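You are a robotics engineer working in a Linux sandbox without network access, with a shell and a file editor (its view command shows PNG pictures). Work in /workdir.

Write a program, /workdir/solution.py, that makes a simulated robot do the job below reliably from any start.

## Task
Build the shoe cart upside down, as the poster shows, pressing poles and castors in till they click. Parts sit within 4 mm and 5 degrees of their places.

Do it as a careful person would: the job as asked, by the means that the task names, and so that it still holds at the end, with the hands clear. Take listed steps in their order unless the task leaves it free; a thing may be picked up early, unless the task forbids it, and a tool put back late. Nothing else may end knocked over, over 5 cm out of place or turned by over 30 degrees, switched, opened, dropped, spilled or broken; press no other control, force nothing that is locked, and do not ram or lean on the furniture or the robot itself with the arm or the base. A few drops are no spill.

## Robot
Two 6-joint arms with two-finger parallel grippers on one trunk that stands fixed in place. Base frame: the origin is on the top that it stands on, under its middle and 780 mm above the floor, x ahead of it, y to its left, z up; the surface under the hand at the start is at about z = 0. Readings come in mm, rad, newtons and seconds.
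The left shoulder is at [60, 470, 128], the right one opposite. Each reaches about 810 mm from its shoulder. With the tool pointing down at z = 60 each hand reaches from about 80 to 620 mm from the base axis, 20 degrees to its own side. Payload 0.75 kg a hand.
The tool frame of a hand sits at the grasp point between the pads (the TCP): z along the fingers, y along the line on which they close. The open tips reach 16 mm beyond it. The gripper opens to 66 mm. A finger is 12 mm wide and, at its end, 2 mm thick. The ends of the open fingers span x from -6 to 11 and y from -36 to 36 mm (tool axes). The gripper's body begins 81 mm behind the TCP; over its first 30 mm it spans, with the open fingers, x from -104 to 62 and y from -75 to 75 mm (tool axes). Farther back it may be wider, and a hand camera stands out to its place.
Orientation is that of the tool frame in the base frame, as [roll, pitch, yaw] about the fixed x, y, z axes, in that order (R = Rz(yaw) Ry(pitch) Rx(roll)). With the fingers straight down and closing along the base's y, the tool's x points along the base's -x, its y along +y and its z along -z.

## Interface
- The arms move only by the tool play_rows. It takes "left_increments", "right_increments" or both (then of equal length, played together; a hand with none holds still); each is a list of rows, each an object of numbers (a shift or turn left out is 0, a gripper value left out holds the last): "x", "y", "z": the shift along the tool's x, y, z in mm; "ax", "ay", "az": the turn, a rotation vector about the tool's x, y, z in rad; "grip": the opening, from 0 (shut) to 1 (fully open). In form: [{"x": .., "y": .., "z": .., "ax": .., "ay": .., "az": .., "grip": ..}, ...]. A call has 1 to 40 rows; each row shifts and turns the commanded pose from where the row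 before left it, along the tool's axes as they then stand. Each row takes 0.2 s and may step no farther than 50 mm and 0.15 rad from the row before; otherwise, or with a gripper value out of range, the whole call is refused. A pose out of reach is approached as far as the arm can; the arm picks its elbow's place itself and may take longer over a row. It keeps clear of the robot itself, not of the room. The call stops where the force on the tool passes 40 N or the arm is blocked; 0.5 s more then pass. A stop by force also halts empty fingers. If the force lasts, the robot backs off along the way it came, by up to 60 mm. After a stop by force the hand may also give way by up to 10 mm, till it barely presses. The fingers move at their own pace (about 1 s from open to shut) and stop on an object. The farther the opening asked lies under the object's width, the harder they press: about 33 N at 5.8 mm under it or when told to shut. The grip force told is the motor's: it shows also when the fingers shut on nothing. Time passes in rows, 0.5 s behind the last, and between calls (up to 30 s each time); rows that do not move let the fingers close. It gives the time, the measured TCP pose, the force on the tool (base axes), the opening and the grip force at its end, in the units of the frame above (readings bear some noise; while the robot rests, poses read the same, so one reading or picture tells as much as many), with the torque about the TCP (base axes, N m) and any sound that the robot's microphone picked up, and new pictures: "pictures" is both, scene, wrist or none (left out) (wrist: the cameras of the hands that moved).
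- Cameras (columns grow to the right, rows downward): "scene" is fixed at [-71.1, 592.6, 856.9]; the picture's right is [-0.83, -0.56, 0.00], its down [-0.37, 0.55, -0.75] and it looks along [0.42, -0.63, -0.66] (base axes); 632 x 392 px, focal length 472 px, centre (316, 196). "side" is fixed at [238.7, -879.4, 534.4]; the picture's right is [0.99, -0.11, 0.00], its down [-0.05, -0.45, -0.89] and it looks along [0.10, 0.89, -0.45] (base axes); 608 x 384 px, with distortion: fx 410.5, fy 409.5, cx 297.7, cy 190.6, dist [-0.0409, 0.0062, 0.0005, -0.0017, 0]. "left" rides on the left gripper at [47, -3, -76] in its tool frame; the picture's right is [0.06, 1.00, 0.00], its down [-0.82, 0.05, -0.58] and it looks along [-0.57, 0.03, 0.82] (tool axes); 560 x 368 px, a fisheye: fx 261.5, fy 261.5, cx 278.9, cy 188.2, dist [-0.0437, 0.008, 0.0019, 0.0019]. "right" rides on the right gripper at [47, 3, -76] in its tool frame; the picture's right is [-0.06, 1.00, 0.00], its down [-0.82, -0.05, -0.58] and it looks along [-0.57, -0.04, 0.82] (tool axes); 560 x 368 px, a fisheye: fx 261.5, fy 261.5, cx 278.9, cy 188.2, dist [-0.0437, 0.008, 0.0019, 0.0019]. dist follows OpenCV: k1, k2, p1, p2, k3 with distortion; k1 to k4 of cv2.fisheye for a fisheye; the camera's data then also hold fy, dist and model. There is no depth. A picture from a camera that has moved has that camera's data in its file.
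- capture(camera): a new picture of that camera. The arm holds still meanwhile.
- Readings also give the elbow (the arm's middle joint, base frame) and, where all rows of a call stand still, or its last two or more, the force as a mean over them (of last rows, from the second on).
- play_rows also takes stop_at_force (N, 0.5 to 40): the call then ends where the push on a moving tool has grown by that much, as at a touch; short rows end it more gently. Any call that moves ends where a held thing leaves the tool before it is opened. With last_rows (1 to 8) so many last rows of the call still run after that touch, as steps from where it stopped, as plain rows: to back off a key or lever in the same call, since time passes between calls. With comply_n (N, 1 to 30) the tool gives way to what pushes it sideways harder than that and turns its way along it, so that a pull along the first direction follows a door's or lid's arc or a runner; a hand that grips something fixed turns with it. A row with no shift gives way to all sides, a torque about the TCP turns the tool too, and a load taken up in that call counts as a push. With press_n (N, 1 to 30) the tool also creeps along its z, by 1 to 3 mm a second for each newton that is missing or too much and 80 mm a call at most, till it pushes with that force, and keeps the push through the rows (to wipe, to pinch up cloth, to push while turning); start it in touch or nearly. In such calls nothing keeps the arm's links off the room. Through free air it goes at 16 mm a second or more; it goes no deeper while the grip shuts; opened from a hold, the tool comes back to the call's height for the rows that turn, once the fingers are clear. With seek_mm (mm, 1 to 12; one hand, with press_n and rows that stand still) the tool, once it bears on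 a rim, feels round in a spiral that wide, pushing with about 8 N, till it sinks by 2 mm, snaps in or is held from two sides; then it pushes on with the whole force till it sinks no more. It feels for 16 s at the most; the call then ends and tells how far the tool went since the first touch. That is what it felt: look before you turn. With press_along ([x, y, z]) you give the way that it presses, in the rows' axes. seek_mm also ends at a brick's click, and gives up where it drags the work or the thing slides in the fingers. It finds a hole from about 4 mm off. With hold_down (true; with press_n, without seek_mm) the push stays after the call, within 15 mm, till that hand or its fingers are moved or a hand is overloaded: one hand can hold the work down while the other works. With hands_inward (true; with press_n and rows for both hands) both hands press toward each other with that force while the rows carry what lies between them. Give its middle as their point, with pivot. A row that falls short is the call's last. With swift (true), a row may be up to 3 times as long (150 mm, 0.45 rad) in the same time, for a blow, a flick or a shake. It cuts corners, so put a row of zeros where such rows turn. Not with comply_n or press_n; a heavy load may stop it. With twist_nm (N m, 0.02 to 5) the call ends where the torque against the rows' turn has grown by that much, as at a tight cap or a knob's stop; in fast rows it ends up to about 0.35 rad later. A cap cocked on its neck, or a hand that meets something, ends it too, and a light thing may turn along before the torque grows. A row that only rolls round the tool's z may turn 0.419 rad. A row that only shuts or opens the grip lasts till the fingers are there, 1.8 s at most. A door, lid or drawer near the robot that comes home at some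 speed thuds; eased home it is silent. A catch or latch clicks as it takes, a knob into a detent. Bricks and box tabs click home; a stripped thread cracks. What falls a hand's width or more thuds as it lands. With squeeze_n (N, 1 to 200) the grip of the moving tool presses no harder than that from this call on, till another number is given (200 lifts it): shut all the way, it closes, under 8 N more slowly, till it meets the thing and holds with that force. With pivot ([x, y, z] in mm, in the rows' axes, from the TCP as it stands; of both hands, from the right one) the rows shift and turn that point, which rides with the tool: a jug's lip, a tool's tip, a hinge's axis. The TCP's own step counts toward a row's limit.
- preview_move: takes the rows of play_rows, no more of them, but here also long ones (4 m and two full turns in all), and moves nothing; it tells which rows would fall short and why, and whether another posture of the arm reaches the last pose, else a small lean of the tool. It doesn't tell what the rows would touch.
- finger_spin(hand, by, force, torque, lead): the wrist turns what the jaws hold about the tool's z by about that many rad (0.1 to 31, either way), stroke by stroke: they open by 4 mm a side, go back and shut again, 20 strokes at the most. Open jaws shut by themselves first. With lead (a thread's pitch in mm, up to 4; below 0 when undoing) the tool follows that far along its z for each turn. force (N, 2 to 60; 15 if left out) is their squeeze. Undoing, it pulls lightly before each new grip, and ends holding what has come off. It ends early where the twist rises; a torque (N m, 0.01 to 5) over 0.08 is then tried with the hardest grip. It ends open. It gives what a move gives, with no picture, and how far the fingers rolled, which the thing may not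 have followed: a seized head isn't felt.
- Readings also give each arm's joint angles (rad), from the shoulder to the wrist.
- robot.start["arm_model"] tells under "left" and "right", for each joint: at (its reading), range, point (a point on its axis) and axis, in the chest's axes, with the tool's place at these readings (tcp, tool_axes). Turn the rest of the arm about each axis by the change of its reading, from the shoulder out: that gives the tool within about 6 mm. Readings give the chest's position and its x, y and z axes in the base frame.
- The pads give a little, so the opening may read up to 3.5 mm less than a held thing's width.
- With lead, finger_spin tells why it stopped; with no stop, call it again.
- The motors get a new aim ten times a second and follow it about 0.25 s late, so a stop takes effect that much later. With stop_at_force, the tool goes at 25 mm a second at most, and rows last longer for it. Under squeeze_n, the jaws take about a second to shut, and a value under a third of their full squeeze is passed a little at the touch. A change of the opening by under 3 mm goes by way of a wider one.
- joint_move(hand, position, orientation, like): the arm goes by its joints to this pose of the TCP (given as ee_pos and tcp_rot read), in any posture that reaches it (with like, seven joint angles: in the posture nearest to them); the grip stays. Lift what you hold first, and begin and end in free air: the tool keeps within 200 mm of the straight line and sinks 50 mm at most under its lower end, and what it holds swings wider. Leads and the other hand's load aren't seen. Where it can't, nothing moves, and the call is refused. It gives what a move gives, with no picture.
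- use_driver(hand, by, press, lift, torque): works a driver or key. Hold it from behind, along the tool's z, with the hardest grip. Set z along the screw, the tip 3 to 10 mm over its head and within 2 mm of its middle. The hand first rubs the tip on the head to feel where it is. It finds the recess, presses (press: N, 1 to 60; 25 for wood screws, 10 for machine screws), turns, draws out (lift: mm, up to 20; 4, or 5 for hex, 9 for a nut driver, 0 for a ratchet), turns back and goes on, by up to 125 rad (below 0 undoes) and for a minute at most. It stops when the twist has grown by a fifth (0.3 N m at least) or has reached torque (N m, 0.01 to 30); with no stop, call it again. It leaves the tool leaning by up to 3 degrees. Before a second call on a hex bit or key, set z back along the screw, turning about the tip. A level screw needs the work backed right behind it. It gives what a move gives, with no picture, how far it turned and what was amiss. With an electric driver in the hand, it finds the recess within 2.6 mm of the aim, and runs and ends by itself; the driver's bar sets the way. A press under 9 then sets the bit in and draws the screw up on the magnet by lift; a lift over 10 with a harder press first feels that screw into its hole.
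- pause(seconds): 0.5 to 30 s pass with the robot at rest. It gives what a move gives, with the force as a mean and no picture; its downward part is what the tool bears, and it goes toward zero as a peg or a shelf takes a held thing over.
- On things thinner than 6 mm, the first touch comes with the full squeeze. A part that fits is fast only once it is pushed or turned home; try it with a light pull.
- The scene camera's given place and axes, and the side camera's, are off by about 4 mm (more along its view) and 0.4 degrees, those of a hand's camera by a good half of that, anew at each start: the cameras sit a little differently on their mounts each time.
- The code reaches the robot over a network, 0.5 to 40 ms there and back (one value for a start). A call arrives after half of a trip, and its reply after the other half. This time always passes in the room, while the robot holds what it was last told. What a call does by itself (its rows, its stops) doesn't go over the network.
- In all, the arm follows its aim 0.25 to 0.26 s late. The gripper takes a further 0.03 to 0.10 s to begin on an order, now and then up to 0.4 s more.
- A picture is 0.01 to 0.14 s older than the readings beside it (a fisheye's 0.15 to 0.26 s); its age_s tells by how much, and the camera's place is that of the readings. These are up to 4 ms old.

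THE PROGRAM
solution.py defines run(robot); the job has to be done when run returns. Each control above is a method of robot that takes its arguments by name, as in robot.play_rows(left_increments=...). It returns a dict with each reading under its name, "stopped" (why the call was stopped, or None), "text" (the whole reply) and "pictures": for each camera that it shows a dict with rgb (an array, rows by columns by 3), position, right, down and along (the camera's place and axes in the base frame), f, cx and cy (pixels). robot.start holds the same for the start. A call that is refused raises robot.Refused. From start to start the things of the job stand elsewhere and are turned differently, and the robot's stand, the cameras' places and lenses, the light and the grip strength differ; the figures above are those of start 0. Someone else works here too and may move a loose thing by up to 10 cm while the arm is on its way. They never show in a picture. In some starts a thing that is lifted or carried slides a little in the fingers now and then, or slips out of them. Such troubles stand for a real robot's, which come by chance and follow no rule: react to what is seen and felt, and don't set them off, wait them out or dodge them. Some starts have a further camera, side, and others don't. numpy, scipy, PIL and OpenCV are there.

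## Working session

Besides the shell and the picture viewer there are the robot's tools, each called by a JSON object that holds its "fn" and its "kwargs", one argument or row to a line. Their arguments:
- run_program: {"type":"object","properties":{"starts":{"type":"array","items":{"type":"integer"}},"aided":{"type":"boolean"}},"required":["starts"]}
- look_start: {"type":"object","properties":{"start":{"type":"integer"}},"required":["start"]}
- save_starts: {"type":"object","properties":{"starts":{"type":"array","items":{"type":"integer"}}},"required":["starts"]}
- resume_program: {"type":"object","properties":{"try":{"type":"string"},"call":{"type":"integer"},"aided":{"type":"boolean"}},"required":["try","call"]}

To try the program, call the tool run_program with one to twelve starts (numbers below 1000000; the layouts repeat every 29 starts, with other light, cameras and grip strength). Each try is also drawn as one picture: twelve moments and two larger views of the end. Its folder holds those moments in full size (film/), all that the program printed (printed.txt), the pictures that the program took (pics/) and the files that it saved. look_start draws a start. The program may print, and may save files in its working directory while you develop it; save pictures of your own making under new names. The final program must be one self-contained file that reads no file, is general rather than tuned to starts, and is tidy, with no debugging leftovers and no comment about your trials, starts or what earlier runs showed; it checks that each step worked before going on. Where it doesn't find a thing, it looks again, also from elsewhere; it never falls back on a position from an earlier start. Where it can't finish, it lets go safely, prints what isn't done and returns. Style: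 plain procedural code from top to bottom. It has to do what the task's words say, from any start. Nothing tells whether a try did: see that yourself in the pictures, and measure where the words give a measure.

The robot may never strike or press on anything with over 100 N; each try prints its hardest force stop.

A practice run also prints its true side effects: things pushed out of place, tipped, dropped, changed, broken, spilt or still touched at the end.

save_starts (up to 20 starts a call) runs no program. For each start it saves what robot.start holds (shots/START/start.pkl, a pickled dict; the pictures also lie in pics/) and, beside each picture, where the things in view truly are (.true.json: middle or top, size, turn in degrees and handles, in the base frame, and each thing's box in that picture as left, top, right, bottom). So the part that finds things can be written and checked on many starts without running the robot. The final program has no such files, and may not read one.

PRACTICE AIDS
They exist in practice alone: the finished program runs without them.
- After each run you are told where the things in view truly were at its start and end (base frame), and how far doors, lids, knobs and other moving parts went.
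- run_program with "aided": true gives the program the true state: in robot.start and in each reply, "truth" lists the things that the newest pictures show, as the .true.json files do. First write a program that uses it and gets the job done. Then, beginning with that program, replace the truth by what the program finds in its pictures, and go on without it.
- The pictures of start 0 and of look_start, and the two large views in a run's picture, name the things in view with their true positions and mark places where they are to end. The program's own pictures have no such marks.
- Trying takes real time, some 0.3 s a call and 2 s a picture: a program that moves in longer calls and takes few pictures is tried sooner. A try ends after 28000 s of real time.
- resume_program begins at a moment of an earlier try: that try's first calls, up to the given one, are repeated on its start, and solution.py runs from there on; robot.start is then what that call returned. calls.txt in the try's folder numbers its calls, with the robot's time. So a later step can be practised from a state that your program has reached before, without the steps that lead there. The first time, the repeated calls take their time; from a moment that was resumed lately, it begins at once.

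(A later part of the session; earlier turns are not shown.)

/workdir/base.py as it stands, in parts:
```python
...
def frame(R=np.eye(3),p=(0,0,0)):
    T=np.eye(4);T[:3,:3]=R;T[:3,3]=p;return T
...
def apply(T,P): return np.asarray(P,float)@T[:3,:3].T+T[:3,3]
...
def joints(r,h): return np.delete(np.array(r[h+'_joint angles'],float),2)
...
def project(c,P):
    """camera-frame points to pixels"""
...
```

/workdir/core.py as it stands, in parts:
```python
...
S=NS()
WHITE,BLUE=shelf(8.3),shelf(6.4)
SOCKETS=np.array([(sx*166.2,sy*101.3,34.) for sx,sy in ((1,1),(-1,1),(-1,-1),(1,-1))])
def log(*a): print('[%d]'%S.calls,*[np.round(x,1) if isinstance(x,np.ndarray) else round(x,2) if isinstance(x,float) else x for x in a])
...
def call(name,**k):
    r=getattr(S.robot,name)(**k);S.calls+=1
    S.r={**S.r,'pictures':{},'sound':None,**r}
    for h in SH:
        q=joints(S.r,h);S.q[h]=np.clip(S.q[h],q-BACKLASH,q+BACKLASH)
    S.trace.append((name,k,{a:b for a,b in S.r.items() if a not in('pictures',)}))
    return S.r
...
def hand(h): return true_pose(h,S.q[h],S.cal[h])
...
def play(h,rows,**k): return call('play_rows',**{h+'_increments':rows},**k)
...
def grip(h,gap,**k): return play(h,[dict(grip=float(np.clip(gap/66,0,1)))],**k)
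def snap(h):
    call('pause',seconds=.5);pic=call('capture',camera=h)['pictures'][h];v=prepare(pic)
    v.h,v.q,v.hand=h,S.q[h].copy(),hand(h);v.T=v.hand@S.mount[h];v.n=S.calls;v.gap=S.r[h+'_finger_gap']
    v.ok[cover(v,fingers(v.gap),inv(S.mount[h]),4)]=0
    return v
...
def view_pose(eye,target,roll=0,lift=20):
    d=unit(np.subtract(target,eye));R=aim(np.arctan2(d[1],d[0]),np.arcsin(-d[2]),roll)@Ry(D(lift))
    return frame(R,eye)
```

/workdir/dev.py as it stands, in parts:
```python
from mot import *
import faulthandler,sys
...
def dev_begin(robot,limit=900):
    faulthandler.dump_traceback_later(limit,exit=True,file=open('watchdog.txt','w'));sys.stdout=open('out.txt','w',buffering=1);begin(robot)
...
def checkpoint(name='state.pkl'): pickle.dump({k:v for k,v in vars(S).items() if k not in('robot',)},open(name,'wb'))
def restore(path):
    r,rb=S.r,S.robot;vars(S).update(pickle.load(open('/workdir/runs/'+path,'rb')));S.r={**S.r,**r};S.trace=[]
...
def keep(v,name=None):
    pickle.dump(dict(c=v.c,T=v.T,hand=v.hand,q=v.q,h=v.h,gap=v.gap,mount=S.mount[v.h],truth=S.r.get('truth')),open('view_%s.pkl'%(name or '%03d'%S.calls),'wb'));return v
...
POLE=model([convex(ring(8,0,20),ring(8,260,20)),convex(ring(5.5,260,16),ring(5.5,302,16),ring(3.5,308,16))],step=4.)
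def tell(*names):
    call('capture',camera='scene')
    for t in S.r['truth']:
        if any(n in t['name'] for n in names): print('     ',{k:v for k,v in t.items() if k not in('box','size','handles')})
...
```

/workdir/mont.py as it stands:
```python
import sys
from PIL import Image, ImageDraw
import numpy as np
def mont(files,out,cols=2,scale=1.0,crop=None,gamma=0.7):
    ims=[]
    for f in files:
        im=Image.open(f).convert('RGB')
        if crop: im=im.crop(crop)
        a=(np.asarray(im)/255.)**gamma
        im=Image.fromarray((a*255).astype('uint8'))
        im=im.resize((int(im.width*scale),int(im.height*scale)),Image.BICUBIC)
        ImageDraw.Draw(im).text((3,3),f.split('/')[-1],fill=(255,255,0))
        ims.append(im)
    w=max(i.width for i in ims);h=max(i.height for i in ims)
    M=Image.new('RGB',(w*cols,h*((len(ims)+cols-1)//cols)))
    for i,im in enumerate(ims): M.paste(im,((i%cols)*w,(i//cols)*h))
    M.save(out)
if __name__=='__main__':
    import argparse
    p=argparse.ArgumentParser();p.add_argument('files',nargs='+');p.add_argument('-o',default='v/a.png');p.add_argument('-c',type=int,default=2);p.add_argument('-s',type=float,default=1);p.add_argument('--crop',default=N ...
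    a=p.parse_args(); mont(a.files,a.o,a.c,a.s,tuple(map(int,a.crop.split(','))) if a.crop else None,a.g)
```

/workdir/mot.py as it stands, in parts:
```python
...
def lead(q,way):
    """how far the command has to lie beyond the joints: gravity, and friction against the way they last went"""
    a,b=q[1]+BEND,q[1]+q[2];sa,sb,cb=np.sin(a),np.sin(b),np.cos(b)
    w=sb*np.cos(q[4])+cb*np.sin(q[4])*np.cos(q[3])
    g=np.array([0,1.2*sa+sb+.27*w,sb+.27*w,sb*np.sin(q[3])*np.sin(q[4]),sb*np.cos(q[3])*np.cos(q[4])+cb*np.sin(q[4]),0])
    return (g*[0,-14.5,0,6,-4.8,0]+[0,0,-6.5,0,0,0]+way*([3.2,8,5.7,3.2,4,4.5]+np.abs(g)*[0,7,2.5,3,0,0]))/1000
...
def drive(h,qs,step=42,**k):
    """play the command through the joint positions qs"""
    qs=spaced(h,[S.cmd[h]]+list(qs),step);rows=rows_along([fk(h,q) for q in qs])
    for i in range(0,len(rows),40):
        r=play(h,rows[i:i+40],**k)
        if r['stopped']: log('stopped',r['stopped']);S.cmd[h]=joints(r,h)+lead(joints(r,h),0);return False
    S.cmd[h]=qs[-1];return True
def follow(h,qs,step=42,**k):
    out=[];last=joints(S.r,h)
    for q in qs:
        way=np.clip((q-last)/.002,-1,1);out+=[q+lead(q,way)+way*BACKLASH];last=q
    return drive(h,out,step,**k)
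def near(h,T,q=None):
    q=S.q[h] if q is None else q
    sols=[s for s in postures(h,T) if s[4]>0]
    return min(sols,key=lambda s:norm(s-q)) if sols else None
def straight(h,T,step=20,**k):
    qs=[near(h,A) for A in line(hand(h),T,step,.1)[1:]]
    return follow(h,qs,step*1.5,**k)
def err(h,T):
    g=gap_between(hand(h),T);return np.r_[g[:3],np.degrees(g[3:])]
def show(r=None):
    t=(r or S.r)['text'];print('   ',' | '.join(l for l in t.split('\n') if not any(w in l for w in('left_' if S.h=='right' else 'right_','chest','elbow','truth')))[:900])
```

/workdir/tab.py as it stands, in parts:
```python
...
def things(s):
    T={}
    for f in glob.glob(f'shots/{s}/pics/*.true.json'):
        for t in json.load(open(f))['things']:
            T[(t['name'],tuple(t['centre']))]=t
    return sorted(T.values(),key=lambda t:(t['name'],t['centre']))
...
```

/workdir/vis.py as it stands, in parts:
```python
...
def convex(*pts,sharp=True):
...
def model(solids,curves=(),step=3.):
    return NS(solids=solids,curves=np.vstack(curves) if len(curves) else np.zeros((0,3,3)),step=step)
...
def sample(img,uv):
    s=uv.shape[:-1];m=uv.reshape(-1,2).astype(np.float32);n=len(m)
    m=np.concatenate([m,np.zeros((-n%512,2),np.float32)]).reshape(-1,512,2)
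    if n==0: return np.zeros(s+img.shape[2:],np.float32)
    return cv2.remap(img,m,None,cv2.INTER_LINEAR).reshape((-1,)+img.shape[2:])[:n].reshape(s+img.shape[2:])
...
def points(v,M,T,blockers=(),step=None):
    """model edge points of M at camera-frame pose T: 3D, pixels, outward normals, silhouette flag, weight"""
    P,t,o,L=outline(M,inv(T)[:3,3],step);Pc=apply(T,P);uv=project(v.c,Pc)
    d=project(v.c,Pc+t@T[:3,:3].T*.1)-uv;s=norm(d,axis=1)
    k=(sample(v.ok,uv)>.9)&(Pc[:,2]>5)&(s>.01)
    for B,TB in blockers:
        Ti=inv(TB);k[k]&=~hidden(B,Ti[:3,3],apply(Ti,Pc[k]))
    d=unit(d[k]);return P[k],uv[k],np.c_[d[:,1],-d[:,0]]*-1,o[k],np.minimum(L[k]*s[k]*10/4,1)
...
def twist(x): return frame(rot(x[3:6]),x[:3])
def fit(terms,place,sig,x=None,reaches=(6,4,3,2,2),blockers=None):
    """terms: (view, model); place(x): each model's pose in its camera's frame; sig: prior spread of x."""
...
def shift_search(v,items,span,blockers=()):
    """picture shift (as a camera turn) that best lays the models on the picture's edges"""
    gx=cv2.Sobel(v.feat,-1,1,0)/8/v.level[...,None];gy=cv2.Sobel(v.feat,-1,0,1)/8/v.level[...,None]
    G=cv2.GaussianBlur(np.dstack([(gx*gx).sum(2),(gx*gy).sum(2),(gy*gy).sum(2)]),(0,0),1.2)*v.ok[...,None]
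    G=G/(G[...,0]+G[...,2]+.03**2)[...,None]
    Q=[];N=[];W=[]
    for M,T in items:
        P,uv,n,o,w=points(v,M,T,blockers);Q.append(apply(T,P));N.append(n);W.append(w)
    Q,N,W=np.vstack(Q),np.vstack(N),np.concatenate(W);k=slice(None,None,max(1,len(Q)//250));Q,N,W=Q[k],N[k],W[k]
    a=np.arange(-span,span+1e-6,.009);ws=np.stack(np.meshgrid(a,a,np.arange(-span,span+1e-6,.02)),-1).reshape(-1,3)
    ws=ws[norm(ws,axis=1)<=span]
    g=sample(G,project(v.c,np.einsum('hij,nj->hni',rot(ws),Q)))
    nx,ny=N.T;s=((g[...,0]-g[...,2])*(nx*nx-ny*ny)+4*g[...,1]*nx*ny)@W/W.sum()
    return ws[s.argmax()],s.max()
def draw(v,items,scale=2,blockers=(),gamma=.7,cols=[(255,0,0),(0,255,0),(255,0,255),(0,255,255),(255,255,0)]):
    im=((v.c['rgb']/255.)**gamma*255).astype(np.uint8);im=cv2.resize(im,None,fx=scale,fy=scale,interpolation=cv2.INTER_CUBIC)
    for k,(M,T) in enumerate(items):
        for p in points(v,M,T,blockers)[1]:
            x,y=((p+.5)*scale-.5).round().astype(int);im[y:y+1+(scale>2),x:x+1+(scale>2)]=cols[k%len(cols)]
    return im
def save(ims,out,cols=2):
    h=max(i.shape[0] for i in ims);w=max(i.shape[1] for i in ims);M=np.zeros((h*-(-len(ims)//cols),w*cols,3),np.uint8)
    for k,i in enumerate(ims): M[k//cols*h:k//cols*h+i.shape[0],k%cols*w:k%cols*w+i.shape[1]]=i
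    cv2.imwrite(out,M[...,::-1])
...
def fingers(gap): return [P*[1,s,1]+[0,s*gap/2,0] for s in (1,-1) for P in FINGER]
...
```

```bash
cd /workdir; cat runs/012_start0/out.txt; python mont.py runs/012_start0/pics/*right.png runs/012_start0/pics/*scene.png -c 3 -s 1 -o v/a.png
```

```text
[49] [ 0.5  0.3  1.2 -0.1  0.1  0.1]
    time_s: 82.0 | right_ee_pos: [295.5, -272.3, 29.5] | right_tcp_rot: [-3.133, -0.324, -3.133] | right_wrist_force: [0.7, -0.1, 6.5] | right_mean force: [0.62, 0.07, 3.74] | right_wrist_torque: [0.02, 0.05, 0.01] | right_finger_gap: 14.6 | right_grasp_force: 33.2 | right_joint angles: [0.59, 0.229, 0.0, 2.018, 0.182, 1.18, 0.485] | right joints allow a turn about the tool's z of: [2.443, -3.491]
[54] [ 0.7 -0.5  1.8 -0.3  0.   0. ]
    time_s: 85.3 | right_ee_pos: [298.5, -273.6, 152.2] | right_tcp_rot: [-3.115, -0.319, 3.124] | right_wrist_force: [0.5, 0.4, -2.4] | right_wrist_torque: [0.05, -0.06, -0.03] | right_finger_gap: 14.3 | right_grasp_force: 32.9 | right_joint angles: [0.588, 0.047, 0.0, 1.805, 0.159, 1.569, 0.576] | right joints allow a turn about the tool's z of: [2.443, -3.491]
      {'name': 'cart pole', 'centre': [387.0, -274.0, 144.0], 'yaw': -90.0, 'tilt': 94, 'foot_top_z': [124.0, 163.0]}
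      {'name': 'cart pole', 'centre': [384.0, -313.0, 28.0], 'yaw': -90.0, 'tilt': 90, 'foot_top_z': [20.0, 36.0]}
      {'name': 'cart pole', 'centre': [384.0, -353.0, 28.0], 'yaw': -90.0, 'tilt': 90, 'foot_top_z': [20.0, 36.0]}
      {'name': 'cart pole', 'centre': [384.0, -393.0, 28.0], 'yaw': -90.0, 'tilt': 90, 'foot_top_z': [20.0, 36.0]}
-30 [ 92.  35.  89. -57. 101. 135.] 0.8791479386854677
-15 [ 95.  28. 102. -64.  89. 135.] 1.2785739693780833
0 [ 96.  22. 114. -73.  78. 136.] 1.2636303603801575
15 [ 96.  15. 126. -86.  67. 139.] 1.0721005652704187
30 [  93.    9.  136. -103.   56.  145.] 0.885535783325224
45 [  86.    3.  144. -127.   46.  154.] 0.7099128640604323
60 [  75.    0.  149. -162.   39.  171.] 0.15039382112728994
75 [  61.    0.  149.  157.   39. -167.] 0.27687887540954925
90 [  50.    4.  144.  122.   47. -151.] 0.7175182310576866
105 [  43.    9.  136.   99.   57. -142.] 0.8941420453641648
120 [  40.   15.  126.   82.   68. -137.] 1.0808260378890826
135 [  40.   22.  114.   70.   79. -134.] 1.2723045824962207
[60] [ -0.2  -0.1 -14.2  -0.3  -0.1   0.3]
      {'name': 'cart pole', 'centre': [223.0, -96.0, 201.0], 'yaw': -69.0, 'tilt': 5, 'foot_top_z': [46.0, 355.0]}
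      {'name': 'cart pole', 'centre': [384.0, -313.0, 28.0], 'yaw': -90.0, 'tilt': 90, 'foot_top_z': [20.0, 36.0]}
      {'name': 'cart pole', 'centre': [384.0, -353.0, 28.0], 'yaw': -90.0, 'tilt': 90, 'foot_top_z': [20.0, 36.0]}
      {'name': 'cart pole', 'centre': [384.0, -393.0, 28.0], 'yaw': -90.0, 'tilt': 90, 'foot_top_z': [20.0, 36.0]}
[63] checkpoint
```

View /workdir/v/a.png

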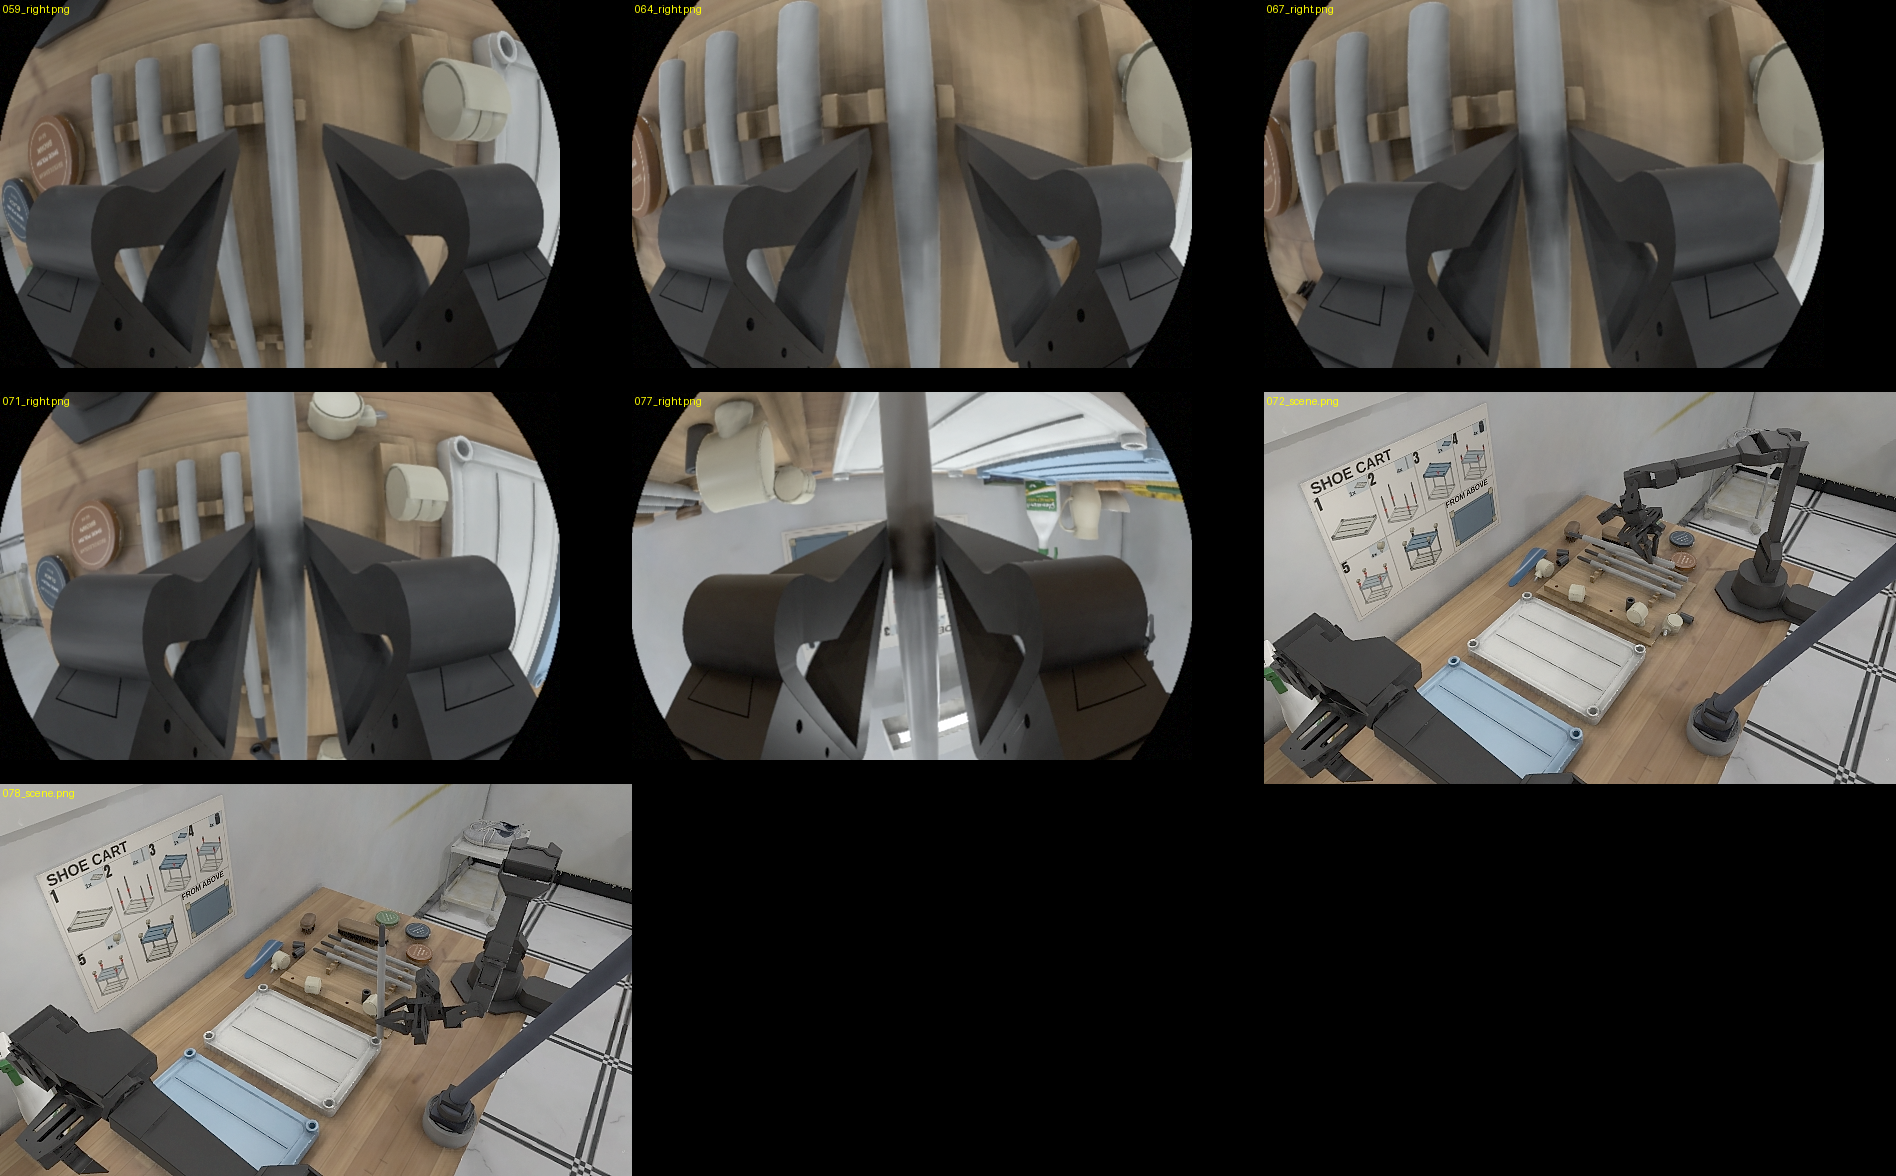

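```bash
cd /workdir
cat > see.py <<'E'
from mot import *
def thing(name,M,T,sig): return NS(name=name,M=M,T=T,sig=np.array(sig,float))
def edge_field(v):
    if not hasattr(v,'G'):
        gx=cv2.Sobel(v.feat,-1,1,0)/8/v.level[...,None];gy=cv2.Sobel(v.feat,-1,0,1)/8/v.level[...,None]
        G=cv2.GaussianBlur(np.dstack([(gx*gx).sum(2),(gx*gy).sum(2),(gy*gy).sum(2)]),(0,0),1.2)*v.ok[...,None]
        v.G=G/(G[...,0]+G[...,2]+.03**2)[...,None]
    return v.G
def agreement(views,M,T,tries,blockers=(),n=120):
    """how well the edges of M, as they look at T, lie on the pictures' edges at each of the nearby poses"""
    total,weight=0,1e-6
    for v in views:
        C=inv(v.T);P,uv,nm,o,w=points(v,M,C@T,[(B,C@TB) for B,TB in blockers])
        if not len(P): continue
        k=np.linspace(0,len(P)-1,min(n,len(P))).astype(int);w=w[k]*len(P)/len(k);A=C@tries
        g=sample(edge_field(v),project(v.c,np.einsum('hij,nj->hni',A[:,:3,:3],P[k])+A[:,None,:3,3]));nx,ny=nm[k].T
        total=total+((g[...,0]-g[...,2])*(nx*nx-ny*ny)+4*g[...,1]*nx*ny)@w;weight+=w.sum()
    return total/weight+np.zeros(len(tries))
def resolve(views,things,blockers=(),reaches=(6,4,3,2,2)):
    """fit the things' and the cameras' poses together"""
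    pairs=[(i,j) for i in range(len(views)) for j in range(len(things))];nv=len(views)
    def poses(x): return [inv(v.T@twist(x[6*i:6*i+6])) for i,v in enumerate(views)],[t.T@twist(x[6*(nv+j):6*(nv+j)+6]) for j,t in enumerate(things)]
    def place(x):
        C,T=poses(x);return [C[i]@T[j] for i,j in pairs]
    def others(k,Ts):
        i,j=pairs[k];C=Ts[k]@inv(things[j].T)
        return [(t.M,Ts[k-j+m]) for m,t in enumerate(things) if m!=j]+[(B,inv(views[i].T)@T) for B,T in blockers]
    F=fit([(views[i],things[j].M) for i,j in pairs],place,np.concatenate([v.sig for v in views]+[t.sig for t in things]),None,reaches,others)
    C,F.T=poses(F.x);F.cams=[inv(c) for c in C];F.seen=F.seen.reshape(nv,len(things),2);F.good=F.seen[...,0].sum(0)/np.maximum(F.seen[...,1].sum(0),1);return F
def grid(*axes): return np.stack(np.meshgrid(*axes,indexing='ij'),-1).reshape(-1,len(axes))
def twists(X):
    T=np.tile(np.eye(4),(len(X),1,1));T[:,:3,:3]=rot(X[:,3:]);T[:,:3,3]=X[:,:3];return T
def hand_model(gap): return model([convex(P,sharp=False) for P in fingers(gap)+[grid((-25,25),(-76,76),(-88,-117)),grid((-42,20),(-25,25),(-117,-235)),grid((-120,-40),(-22,22),(-150,-103)),grid((25,62),(-10,10),(-100,-78))]])
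E
sed -i 's/^from mot import \*/from see import */' dev.py
sed -i 's/v.n=S.calls;/v.n=S.calls;v.sig=np.array([2,2,2,.008,.008,.008]);/' core.py
cat > solution.py <<'E'
import sys;sys.path.insert(0,'/workdir')
from dev import *
def watch(h,o,G):
    v=keep(snap(o));H=hand(h);bl=[(hand_model(S.r[h+'_finger_gap']),H)]
    X=grid([0],np.arange(-3,3.1,1.5),np.arange(-6,6.1,1.5),[0],np.arange(-.15,.15,.008),[0]);tries=H@twists(X)@inv(G)
    F0=resolve([v],[thing('white',WHITE,S.at['white'],[.1]*3+[.001]*3)],bl,(8,6,4,3,2));v.T=F0.cams[0]
    s=agreement([v],POLE,H@inv(G),tries,bl);T=tries[s.argmax()]
    F=resolve([v],[thing('white',WHITE,S.at['white'],[.1]*3+[.001]*3),thing('pole',POLE,T,[3,1.5,3,.01,.03,.001])],bl)
    log('watch',X[s.argmax()]*[1,1,1,57,57,57],s.max(),F.good,F.seen[0,:,1],F.T[1][:3,3],np.degrees(F.T[1][:2,2]),np.sqrt(np.diag(F.cov))[12:15])
    save([draw(v,[(WHITE,inv(F.cams[0])@F.T[0]),(POLE,inv(F.cams[0])@F.T[1])],2)],'w%03d.png'%S.calls,1)
    return F.T[1]
def run(robot):
    dev_begin(robot,500);restore('011_start0/state.pkl');h=S.h='right';o='left'
    P=frame(Ry(D(90)),(231,-273,28));G=frame(aim(0,D(15)),(-3,0,140))
    T=P@G;up=frame(p=(0,0,60))
    follow(h,[near(h,up@T)]);grip(h,32)
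    straight(h,frame(p=(0,0,20))@T);straight(h,T,8);log(err(h,T))
    grip(h,0);straight(h,frame(p=(0,0,150))@T);tell('pole')
    sock=apply(S.at['white'],SOCKETS[1-1+3]);log(sock)
    goal=frame(Rz(D(70)),sock);T=goal@G
    follow(h,[near(h,frame(p=(0,-100,100))@T),near(h,frame(p=(0,0,40))@T)]);straight(h,frame(p=(0,0,12))@T,8);log(err(h,T))
    follow(o,[near(o,view_pose(sock+[-110,120,110],sock+[0,0,40],0,20))])
    for i in range(4):
        Pn=watch(h,o,G);G=inv(Pn)@hand(h);e=Pn[:3,3]-sock-[0,0,8];log('off',e)
        if norm(e[:2])<.8: break
        straight(h,frame(p=-e)@hand(h),6)
    tell('pole');S.G,S.sock=G,sock;checkpoint();log('checkpoint')
    straight(h,frame(p=(0,0,-18))@hand(h),4,stop_at_force=8);show();watch(h,o,G)
    down=(hand(h)[:3,:3].T@[0,0,-1]).tolist()
    for f in (10,20,30):
        play(h,[{}]*8,press_n=f,press_along=down);show();log(S.r.get('sound'));watch(h,o,G)
    tell('pole','white')
    grip(h,40);show();watch(h,o,G);tell('pole','white')
E
```

```text
(no output)
```

{"fn": "resume_program", "kwargs": {
  "try": "011_start0",
  "call": 43,
  "aided": true
}}

```text
start 0: the program ran to its end; ended at 119 s after 40 calls; force stops 0; side effects: none; picture: runs/013_start0/film.png
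truly, at the start (base frame, mm): white cart shelf middle [385.0, 5.0, 17.0], turned 0.0 degrees; blue cart shelf middle [385.0, 270.0, 17.0], turned 0.0 degrees; castor sleeve middle [315.0, -223.0, 25.0], turned 162.0 degrees; castor sleeve middle [177.0, -271.0, 11.0], turned 90.0 degrees; castor sleeve middle [597.0, -322.0, 11.0], turned 113.0 degrees; castor sleeve middle [576.0, -291.0, 11.0], turned 171.0 degrees; cart pole middle [385.0, -273.0, 28.0], turned -90.0 degrees; castor middle [269.0, -173.0, 35.0], turned -90.0 degrees; cart pole middle [385.0, -313.0, 28.0], turned -90.0 degrees; castor middle [189.0, -200.0, 21.0], turned 178.0 degrees; cart pole middle [385.0, -353.0, 28.0], turned -90.0 degrees; castor middle [591.0, -206.0, 8.0], turned 172.0 degrees; cart pole middle [385.0, -393.0, 28.0], turned -90.0 degrees; castor middle [442.0, -174.0, 33.0], turned 19.0 degrees; lid of the brown polish middle [280.0, -480.0, 16.0], turned -80.0 degrees; sponge middle [290.0, 500.0, 16.0]
truly, at the end (base frame, mm): white cart shelf middle [387.0, 6.0, 17.0], turned 1.0 degrees; blue cart shelf middle [385.0, 270.0, 17.0], turned 0.0 degrees; castor sleeve middle [315.0, -223.0, 25.0], turned 162.0 degrees; castor sleeve middle [177.0, -271.0, 11.0], turned 90.0 degrees; castor sleeve middle [597.0, -322.0, 11.0], turned 113.0 degrees; castor sleeve middle [576.0, -291.0, 11.0], turned 171.0 degrees; cart pole middle [556.0, -93.0, 162.0], turned -19.0 degrees; castor middle [269.0, -173.0, 35.0], turned -90.0 degrees; cart pole middle [385.0, -313.0, 28.0], turned -90.0 degrees; castor middle [189.0, -200.0, 21.0], turned 178.0 degrees; cart pole middle [385.0, -353.0, 28.0], turned -90.0 degrees; castor middle [591.0, -206.0, 8.0], turned 172.0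 degrees; cart pole middle [385.0, -393.0, 28.0], turned -90.0 degrees; castor middle [442.0, -174.0, 33.0], turned 19.0 degrees; fourth cart wheel pair middle [437.0, -158.0, 50.0], turned to -1.2 degrees (shut 0.0, open 360.0); third cart wheel pair middle [588.0, -224.0, 23.0], turned to 44.0 degrees (shut 0.0, open 360.0)
truly, parts that move: fourth cart wheel pair turns from 0 (shut) to 360 (open) degrees: -1.2 at the start, -1.2 to -1.2 on the way, -1.2 at the end; third cart wheel pair turns from 0 (shut) to 360 (open) degrees: 44 at the start, 44 to 44 on the way, 44 at the end
```

```bash
cd /workdir; cat runs/013_start0/out.txt | cut -c1-700; ls runs/013_start0; python mont.py runs/013_start0/w*.png -c 3 -s .8 --crop 200,0,900,500 -g 1 -o v/a.png
```

```text
[47] [ 0.3  0.3  1.  -0.   0.2 -0.3]
      {'name': 'cart pole', 'centre': [387.0, -274.0, 180.0], 'yaw': -91.0, 'tilt': 90, 'foot_top_z': [172.0, 189.0]}
      {'name': 'cart pole', 'centre': [385.0, -313.0, 28.0], 'yaw': -90.0, 'tilt': 90, 'foot_top_z': [20.0, 36.0]}
      {'name': 'cart pole', 'centre': [385.0, -353.0, 28.0], 'yaw': -90.0, 'tilt': 90, 'foot_top_z': [20.0, 36.0]}
      {'name': 'cart pole', 'centre': [385.0, -393.0, 28.0], 'yaw': -90.0, 'tilt': 90, 'foot_top_z': [20.0, 36.0]}
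[50] [551.2 -96.3  34. ]
[52] [  1.5  -1.7 -10.5   0.1   0.1  -0.4]
[55] watch [ 0.   0.  -1.5  0.   1.   0. ] 0.54 [0.8 0.6] [144.1 122.6] [547.7 -99.2  41.4] [0.5 0.9] [1.  1.3 1.4]
[55] off [-3.5 -2.9 -0.6]
[58] watch [0.  0.  1.5 0.  0.6 0. ] 0.51 [0.8 0.6] [143.2 122.7] [550.6 -97.5  39.5] [0.7 1.6] [1.  1.3 1.7]
[58] off [-0.6 -1.2 -2.5]
[61] watch [ 0.  -3.  -3.   0.  -0.3  0. ] 0.54 [0.8 0.6] [146.8 119.4] [ 553.9 -100.7   42.8] [0.7 1.5] [1.  1.3 1.4]
[61] off [ 2.7 -4.4  0.8]
[64] watch [ 0.   1.5  1.5  0.  -0.3  0. ] 0.5 [0.8 0.6] [143.2 120.3] [550.2 -94.   38.4] [0.6 1.2] [1.  1.3 1.3]
[64] off [-1.   2.3 -3.6]
      {'name': 'cart pole', 'centre': [552.0, -95.0, 198.0], 'yaw': -19.0, 'tilt': 2, 'foot_top_z': [44.0, 353.0]}
      {'name': 'cart pole', 'centre': [385.0, -313.0, 28.0], 'yaw': -90.0, 'tilt': 90, 'foot_top_z': [20.0, 36.0]}
      {'name': 'cart pole', 'centre': [385.0, -353.0, 28.0], 'yaw': -90.0, 'tilt': 90, 'foot_top_z': [20.0, 36.0]}
      {'name': 'cart pole', 'centre': [385.0, -393.0, 28.0], 'yaw': -90.0, 'tilt': 90, 'foot_top_z': [20.0, 36.0]}
[66] checkpoint
[67] stopped stopped in row 11 (right hand): the force on the tool changed by as much as was asked; the commanded pose now lies on the row's line, as far along as the tool got
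    time_s: 105.5 | right_ee_pos: [543.4, -90.5, 168.9] | right_tcp_rot: [-3.136, 1.278, -1.908] | right_wrist_force: [-0.2, 0.7, 0.7] | right_wrist_torque: [0.07, -0.06, -0.1] | right_finger_gap: 14.0 | right_grasp_force: 32.9 | right_joint angles: [0.443, 0.503, 0.0, 1.536, 1.641, 0.745, -1.95] | right joints allow a turn about the tool's z of: [4.887, -1.047] | stopped in row 11 (right hand): the force on the tool changed by as much as was asked; the commanded pose now lies on the row's line, as far along as the tool got
[69] watch [0.  0.  0.  0.  1.9 0. ] 0.51 [0.8 0.5] [143.5 124.2] [550.7 -99.6  34.5] [0.9 2.2] [1.  1.3 1.4]
    time_s: 108.8 | right_ee_pos: [544.4, -90.7, 146.4] | right_tcp_rot: [-3.073, 1.285, -1.847] | right_wrist_force: [1.2, -0.1, 0.7] | right_mean force: [0.68, 0.46, 1.24] | right_wrist_torque: [-0.16, -0.04, -0.03] | right_finger_gap: 14.0 | right_grasp_force: 32.8 | right_joint angles: [0.443, 0.541, 0.0, 1.56, 1.717, 0.752, -2.066] | right joints allow a turn about the tool's z of: [5.061, -0.873]
[70] None
[72] watch [ 0.  -1.5 -1.5  0.   1.9  0. ] 0.5 [0.8 0.6] [143.3 119.7] [ 555.5 -101.6   11.3] [-0.   2.3] [1.  1.4 2.2]
    time_s: 112.2 | right_ee_pos: [546.0, -89.1, 141.7] | right_tcp_rot: [-3.014, 1.339, -1.791] | right_wrist_force: [-2.9, -1.5, 16.4] | right_mean force: [-1.62, -1.25, 10.36] | right_wrist_torque: [-0.05, 0.09, -0.04] | right_finger_gap: 13.9 | right_grasp_force: 32.9 | right_joint angles: [0.442, 0.565, 0.0, 1.574, 1.829, 0.785, -2.182] | right joints allow a turn about the tool's z of: [5.236, -0.873] | heard: snap
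[73] None
[75] watch [ 0.  -3.  -4.5  0.   5.1  0. ] 0.49 [0.8 0.6] [143.2 118.9] [ 558.9 -104.4    9.3] [-0.7  2.6] [1.1 1.4 2. ]
    time_s: 115.6 | right_ee_pos: [548.3, -87.2, 138.6] | right_tcp_rot: [-2.959, 1.382, -1.738] | right_wrist_force: [-6.7, -4.1, 27.2] | right_mean force: [-5.56, -3.19, 22.68] | right_wrist_torque: [-0.12, 0.46, 0.02] | right_finger_gap: 12.3 | right_grasp_force: 33.1 | right_joint angles: [0.442, 0.592, 0.0, 1.576, 1.909, 0.817, -2.26] | right joints allow a turn about the tool's z of: [5.236, -0.698]
[76] None
[78] watch [ 0.  -3.  -3.   0.   6.5  0. ] 0.46 [0.4 0.6] [143.3 123.8] [563.8 -98.6   4.4] [-1.5  1.3] [1.3 1.4 2.5]
      {'name': 'white cart shelf', 'centre': [387.0, 6.0, 17.0], 'yaw': 1.0, 'tilt': 0, 'foot_top_z': [0.0, 34.0]}
      {'name': 'cart pole', 'centre': [556.0, -92.0, 162.0], 'yaw': -19.0, 'tilt': 0, 'foot_top_z': [8.0, 316.0]}
      {'name': 'cart pole', 'centre': [385.0, -313.0, 28.0], 'yaw': -90.0, 'tilt': 90, 'foot_top_z': [20.0, 36.0]}
      {'name': 'cart pole', 'centre': [385.0, -353.0, 28.0], 'yaw': -90.0, 'tilt': 90, 'foot_top_z': [20.0, 36.0]}
      {'name': 'cart pole', 'centre': [385.0, -393.0, 28.0], 'yaw': -90.0, 'tilt': 90, 'foot_top_z': [20.0, 36.0]}
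    time_s: 118.0 | right_ee_pos: [543.1, -91.3, 79.1] | right_tcp_rot: [-3.096, 1.29, -1.866] | right_wrist_force: [1.6, -0.1, 2.2] | right_mean force: [-0.85, -0.29, 4.96] | right_wrist_torque: [0.05, 0.0, 0.1] | right_finger_gap: 40.5 | right_grasp_force: 0.0 | right_joint angles: [0.442, 0.668, 0.0, 1.597, 1.883, 0.798, -2.29] | right joints allow a turn about the tool's z of: [5.236, -0.698]
[82] watch [ 0.  -3.   6.   0.   0.1  0. ] 0.26 [0.4 0.4] [137.8 109.5] [560.5 -88.6 -55.8] [-0.5 -0.2] [1.5 1.4 2.5]
      {'name': 'white cart shelf', 'centre': [387.0, 6.0, 17.0], 'yaw': 1.0, 'tilt': 0, 'foot_top_z': [0.0, 34.0]}
      {'name': 'cart pole', 'centre': [556.0, -93.0, 162.0], 'yaw': -19.0, 'tilt': 0, 'foot_top_z': [8.0, 316.0]}
      {'name': 'cart pole', 'centre': [385.0, -313.0, 28.0], 'yaw': -90.0, 'tilt': 90, 'foot_top_z': [20.0, 36.0]}
      {'name': 'cart pole', 'centre': [385.0, -353.0, 28.0], 'yaw': -90.0, 'tilt': 90, 'foot_top_z': [20.0, 36.0]}
      {'name': 'cart pole', 'centre': [385.0, -393.0, 28.0], 'yaw': -90.0, 'tilt': 90, 'foot_top_z': [20.0, 36.0]}
calls.txt
film
film.png
out.txt
pics
printed.txt
solution.py
state.pkl
view_055.pkl
view_058.pkl
view_061.pkl
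view_064.pkl
view_069.pkl
view_072.pkl
view_075.pkl
view_078.pkl
view_082.pkl
w055.png
w058.png
w061.png
w064.png
w069.png
w072.png
w075.png
w078.png
w082.png
watchdog.txt
```

View /workdir/v/a.png

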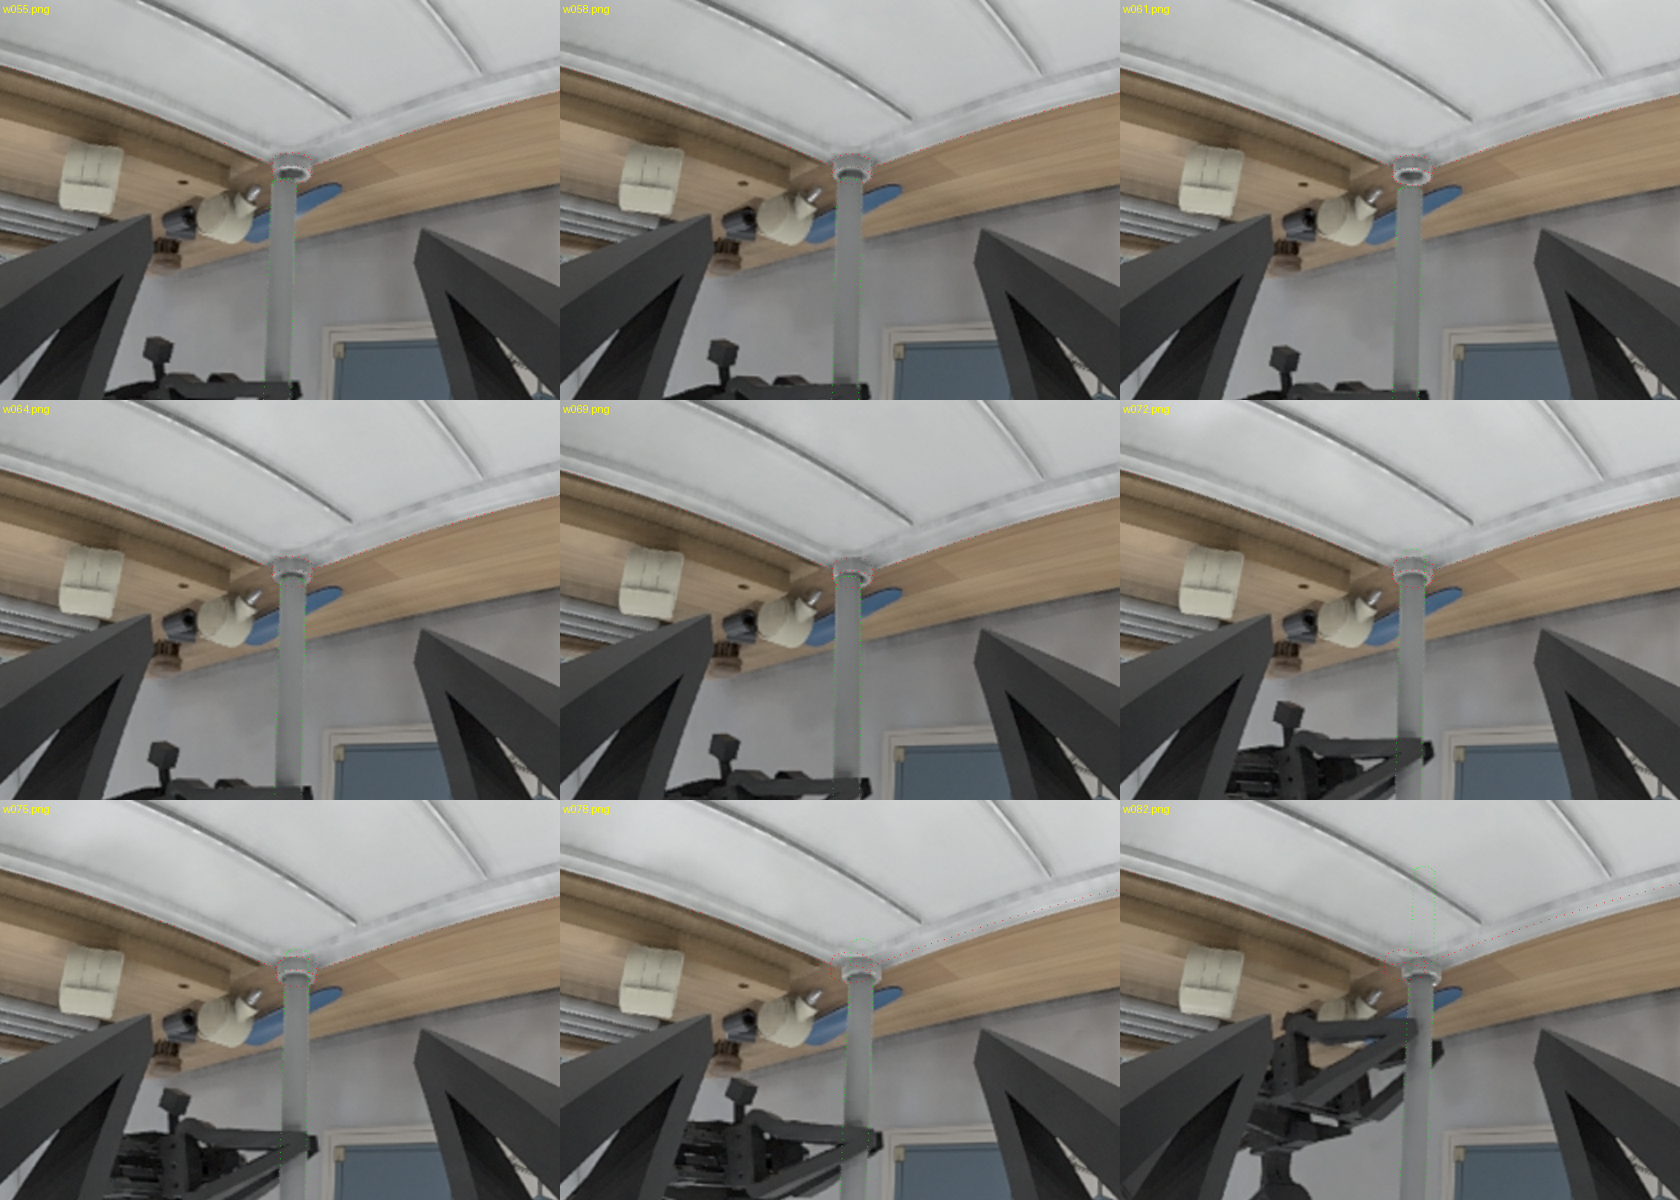

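```bash
cd /workdir
cat >> mot.py <<'E'
def jacobian(h,q):
    T,P,A=fk(h,q,True);A=np.array(A);return np.vstack([np.cross(A,T[:3,3]-np.array(P)).T/1000,A.T])
E
cat > solution.py <<'E'
import sys;sys.path.insert(0,'/workdir')
from dev import *
def run(robot):
    dev_begin(robot,500);restore('013_start0/state.pkl');h=S.h='right';o='left';G,sock=S.G,S.sock
    T=frame(p=(0,0,0))@hand(h);z0=T[2,3];K=np.array([200,200,300,100,100,60.]);data=[]
    for dz in (15,25,36):
        straight(h,frame(p=(0,0,-dz))@T,4);log(dz,err(h,T),S.r['right_wrist_force'])
    q=near(h,frame(p=(0,0,-36))@T)
    for F in [(0,0,-4),(0,0,-8),(0,0,-12),(0,0,-16),(0,0,-20),(0,0,-25),(2,2,-25),(-2,2,-25),(-2,-2,-25),(0,0,-12),(0,0,0)]:
        d=jacobian(h,q).T@np.r_[F,0,0,0]/K
        drive(h,[q+lead(q,0)+d],6);heard=[(k,v) for k,v in S.r.items() if 'hear' in k or 'sound' in k];call('pause',seconds=.5)
        qm=joints(S.r,h);W=np.r_[S.r['right_mean force'],S.r['right_wrist_torque']];tau=-jacobian(h,qm).T@W
        log(F,err(h,T),W,heard);print('     d',((S.cmd[h]-qm-lead(qm,0))*1000).round(),'tau',tau.round(2))
    tell('pole','white');print(list(S.r))
    grip(h,40);log(err(h,T));tell('white')
E
```

```text
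(no output)
```

{"fn": "resume_program", "kwargs": {
  "try": "013_start0",
  "call": 66,
  "aided": true
}}

```text
start 0: the program ran to its end; ended at 135 s after 28 calls; force stops 0; side effects: kit pole is still touched; picture: runs/014_start0/film.png
truly, at the start (base frame, mm): white cart shelf middle [385.0, 5.0, 17.0], turned 0.0 degrees; blue cart shelf middle [385.0, 270.0, 17.0], turned 0.0 degrees; castor sleeve middle [315.0, -223.0, 25.0], turned 162.0 degrees; castor sleeve middle [177.0, -271.0, 11.0], turned 90.0 degrees; castor sleeve middle [597.0, -322.0, 11.0], turned 113.0 degrees; castor sleeve middle [576.0, -291.0, 11.0], turned 171.0 degrees; cart pole middle [385.0, -273.0, 28.0], turned -90.0 degrees; castor middle [269.0, -173.0, 35.0], turned -90.0 degrees; cart pole middle [385.0, -313.0, 28.0], turned -90.0 degrees; castor middle [189.0, -200.0, 21.0], turned 178.0 degrees; cart pole middle [385.0, -353.0, 28.0], turned -90.0 degrees; castor middle [591.0, -206.0, 8.0], turned 172.0 degrees; cart pole middle [385.0, -393.0, 28.0], turned -90.0 degrees; castor middle [442.0, -174.0, 33.0], turned 19.0 degrees; lid of the brown polish middle [280.0, -480.0, 16.0], turned -80.0 degrees; sponge middle [290.0, 500.0, 16.0]
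truly, at the end (base frame, mm): white cart shelf middle [385.0, 5.0, 17.0], turned 0.0 degrees; blue cart shelf middle [385.0, 270.0, 17.0], turned 0.0 degrees; castor sleeve middle [315.0, -223.0, 25.0], turned 162.0 degrees; castor sleeve middle [177.0, -271.0, 11.0], turned 90.0 degrees; castor sleeve middle [597.0, -322.0, 11.0], turned 113.0 degrees; castor sleeve middle [576.0, -291.0, 11.0], turned 171.0 degrees; cart pole middle [564.0, -101.0, 187.0], turned -12.0 degrees; castor middle [269.0, -173.0, 35.0], turned -90.0 degrees; cart pole middle [385.0, -313.0, 28.0], turned -90.0 degrees; castor middle [189.0, -200.0, 21.0], turned 178.0 degrees; cart pole middle [385.0, -353.0, 28.0], turned -90.0 degrees; castor middle [591.0, -206.0, 8.0], turned 172.0 degrees; cart pole middle [385.0, -393.0, 28.0], turned -90.0 degrees; castor middle [442.0, -174.0, 33.0], turned 19.0 degrees; fourth cart wheel pair middle [437.0, -158.0, 50.0], turned to -1.2 degrees (shut 0.0, open 360.0); third cart wheel pair middle [588.0, -224.0, 23.0], turned to 44.0 degrees (shut 0.0, open 360.0)
truly, parts that move: fourth cart wheel pair turns from 0 (shut) to 360 (open) degrees: -1.2 at the start, -1.2 to -1.2 on the way, -1.2 at the end; third cart wheel pair turns from 0 (shut) to 360 (open) degrees: 44 at the start, 44 to 44 on the way, 44 at the end
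```

```bash
cd /workdir; cat runs/014_start0/out.txt | cut -c1-400
```

```text
[67] 15 [-0.9 -0.8  6.1 -0.8  0.4  0.1] [0.4, -0.3, 5.4]
[68] 25 [-1.2 -0.9  7.3 -1.8  1.   0.4] [-0.1, 0.7, 10.9]
[69] 36 [-1.5 -0.9  6.9 -2.4  1.5  0.5] [-0.8, -0.4, 16.2]
[71] (0, 0, -4) [-1.5 -0.9  6.9 -2.4  1.5  0.5] [ 0.4  0.2 13.8  0.1  0.1  0. ] [('sound', None)]
     d [  0.  46.  15. -29. -10.  -2.] tau [-0.01  8.25  5.59 -1.76 -1.14 -0.08]
[73] (0, 0, -8) [-1.5 -0.9  6.9 -2.4  1.5  0.5] [ 0.2  0.  18.3  0.   0.1 -0. ] [('sound', None)]
     d [  0.  58.  20. -33. -14.   0.] tau [ 0.08 10.92  7.32 -2.27 -1.41 -0.07]
[75] (0, 0, -12) [-1.4 -0.9  8.5 -2.3  1.4  0.5] [ 0.8  0.1 21.3  0.2  0.  -0. ] [('sound', None)]
     d [  2.  68.  23. -40. -17.  -3.] tau [ 0.31 12.81  8.74 -2.78 -1.62 -0.1 ]
[77] (0, 0, -16) [-1.3 -0.8  8.9 -2.4  1.2  0.6] [ 2.   0.2 25.1  0.1  0.1  0.1] [('sound', None)]
     d [  2.  80.  26. -48. -18.  -2.] tau [ 0.54 14.99 10.43 -3.23 -1.88 -0.08]
[79] (0, 0, -20) [-0.9 -0.5 11.2 -2.5  0.8  0.7] [ 2.2  0.4 28.6  0.2  0.1  0.1] [('sound', None)]
     d [  2.  90.  27. -56. -19.  -3.] tau [ 0.54 17.09 11.88 -3.73 -2.2  -0.14]
[81] (0, 0, -25) [-0.9 -0.5 11.2 -2.5  0.8  0.7] [-0.3 -0.4 34.1  0.2  0.2  0.1] [('sound', None)]
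     d [  2. 105.  34. -62. -23.  -7.] tau [-0.02 20.42 13.5  -4.21 -3.01 -0.2 ]
[83] (2, 2, -25) [-1.2 -0.4 11.4 -2.4  0.8  0.8] [-2.5 -1.6 33.   0.3  0.2  0.1] [('sound', None)]
     d [  3. 105.  34. -57. -22. -14.] tau [-0.29 19.83 12.55 -3.98 -3.16 -0.25]
[85] (-2, 2, -25) [-1.2 -0.4 11.4 -2.4  0.8  0.8] [ 0.3 -0.8 34.3 -0.   0.1 -0.1] [('sound', None)]
     d [  9. 105.  36. -59. -16.  -5.] tau [ 0.57 20.52 13.64 -4.18 -2.59 -0.12]
[87] (-2, -2, -25) [-1.2 -0.4 11.4 -2.4  0.8  0.8] [ 1.1  1.2 35.3  0.   0.1 -0. ] [('sound', None)]
     d [ -1. 105.  38. -62. -19.  -5.] tau [-0.09 21.07 14.36 -4.38 -2.77 -0.13]
[89] (0, 0, -12) [-1.2 -0.4 11.4 -2.4  0.8  0.8] [ 0.2  0.4 21.   0.   0.2 -0.1] [('sound', None)]
     d [  2.  66.  19. -43. -14.  -5.] tau [-0.07 12.45  8.33 -2.63 -1.67 -0.16]
[91] (0, 0, 0) [-0.5 -0.6 11.9 -1.9  1.2  0.3] [-2.7 -0.6  7.4  0.   0.1 -0.1] [('sound', None)]
     d [  0.  30.   8. -12.  -7.  -9.] tau [-0.63  4.41  2.3  -0.83 -0.91 -0.17]
      {'name': 'white cart shelf', 'centre': [385.0, 5.0, 17.0], 'yaw': 0.0, 'tilt': 0, 'foot_top_z': [0.0, 34.0]}
      {'name': 'cart pole', 'centre': [550.0, -96.0, 188.0], 'yaw': -12.0, 'tilt': 1, 'foot_top_z': [34.0, 342.0]}
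      {'name': 'cart pole', 'centre': [385.0, -313.0, 28.0], 'yaw': -90.0, 'tilt': 90, 'foot_top_z': [20.0, 36.0]}
      {'name': 'cart pole', 'centre': [385.0, -353.0, 28.0], 'yaw': -90.0, 'tilt': 90, 'foot_top_z': [20.0, 36.0]}
      {'name': 'cart pole', 'centre': [385.0, -393.0, 28.0], 'yaw': -90.0, 'tilt': 90, 'foot_top_z': [20.0, 36.0]}
['stopped', 'text', 'time_s', 'left_ee_pos', 'left_tcp_rot', 'left_wrist_force', 'left_wrist_torque', 'left_finger_gap', 'left_grasp_force', 'left_joint angles', 'left_elbow', 'right_ee_pos', 'right_tcp_rot', 'right_wrist_force', 'right_wrist_torque', 'right_finger_gap', 'right_grasp_force', 'right_joint angles', 'right_elbow', 'chest position', 'chest axes', 'truth', 'pictures', 'arm_model', 'sou
[93] [-0.5 -0.6 11.9 -1.9  1.2  0.3]
      {'name': 'white cart shelf', 'centre': [385.0, 5.0, 17.0], 'yaw': 0.0, 'tilt': 0, 'foot_top_z': [0.0, 34.0]}
```

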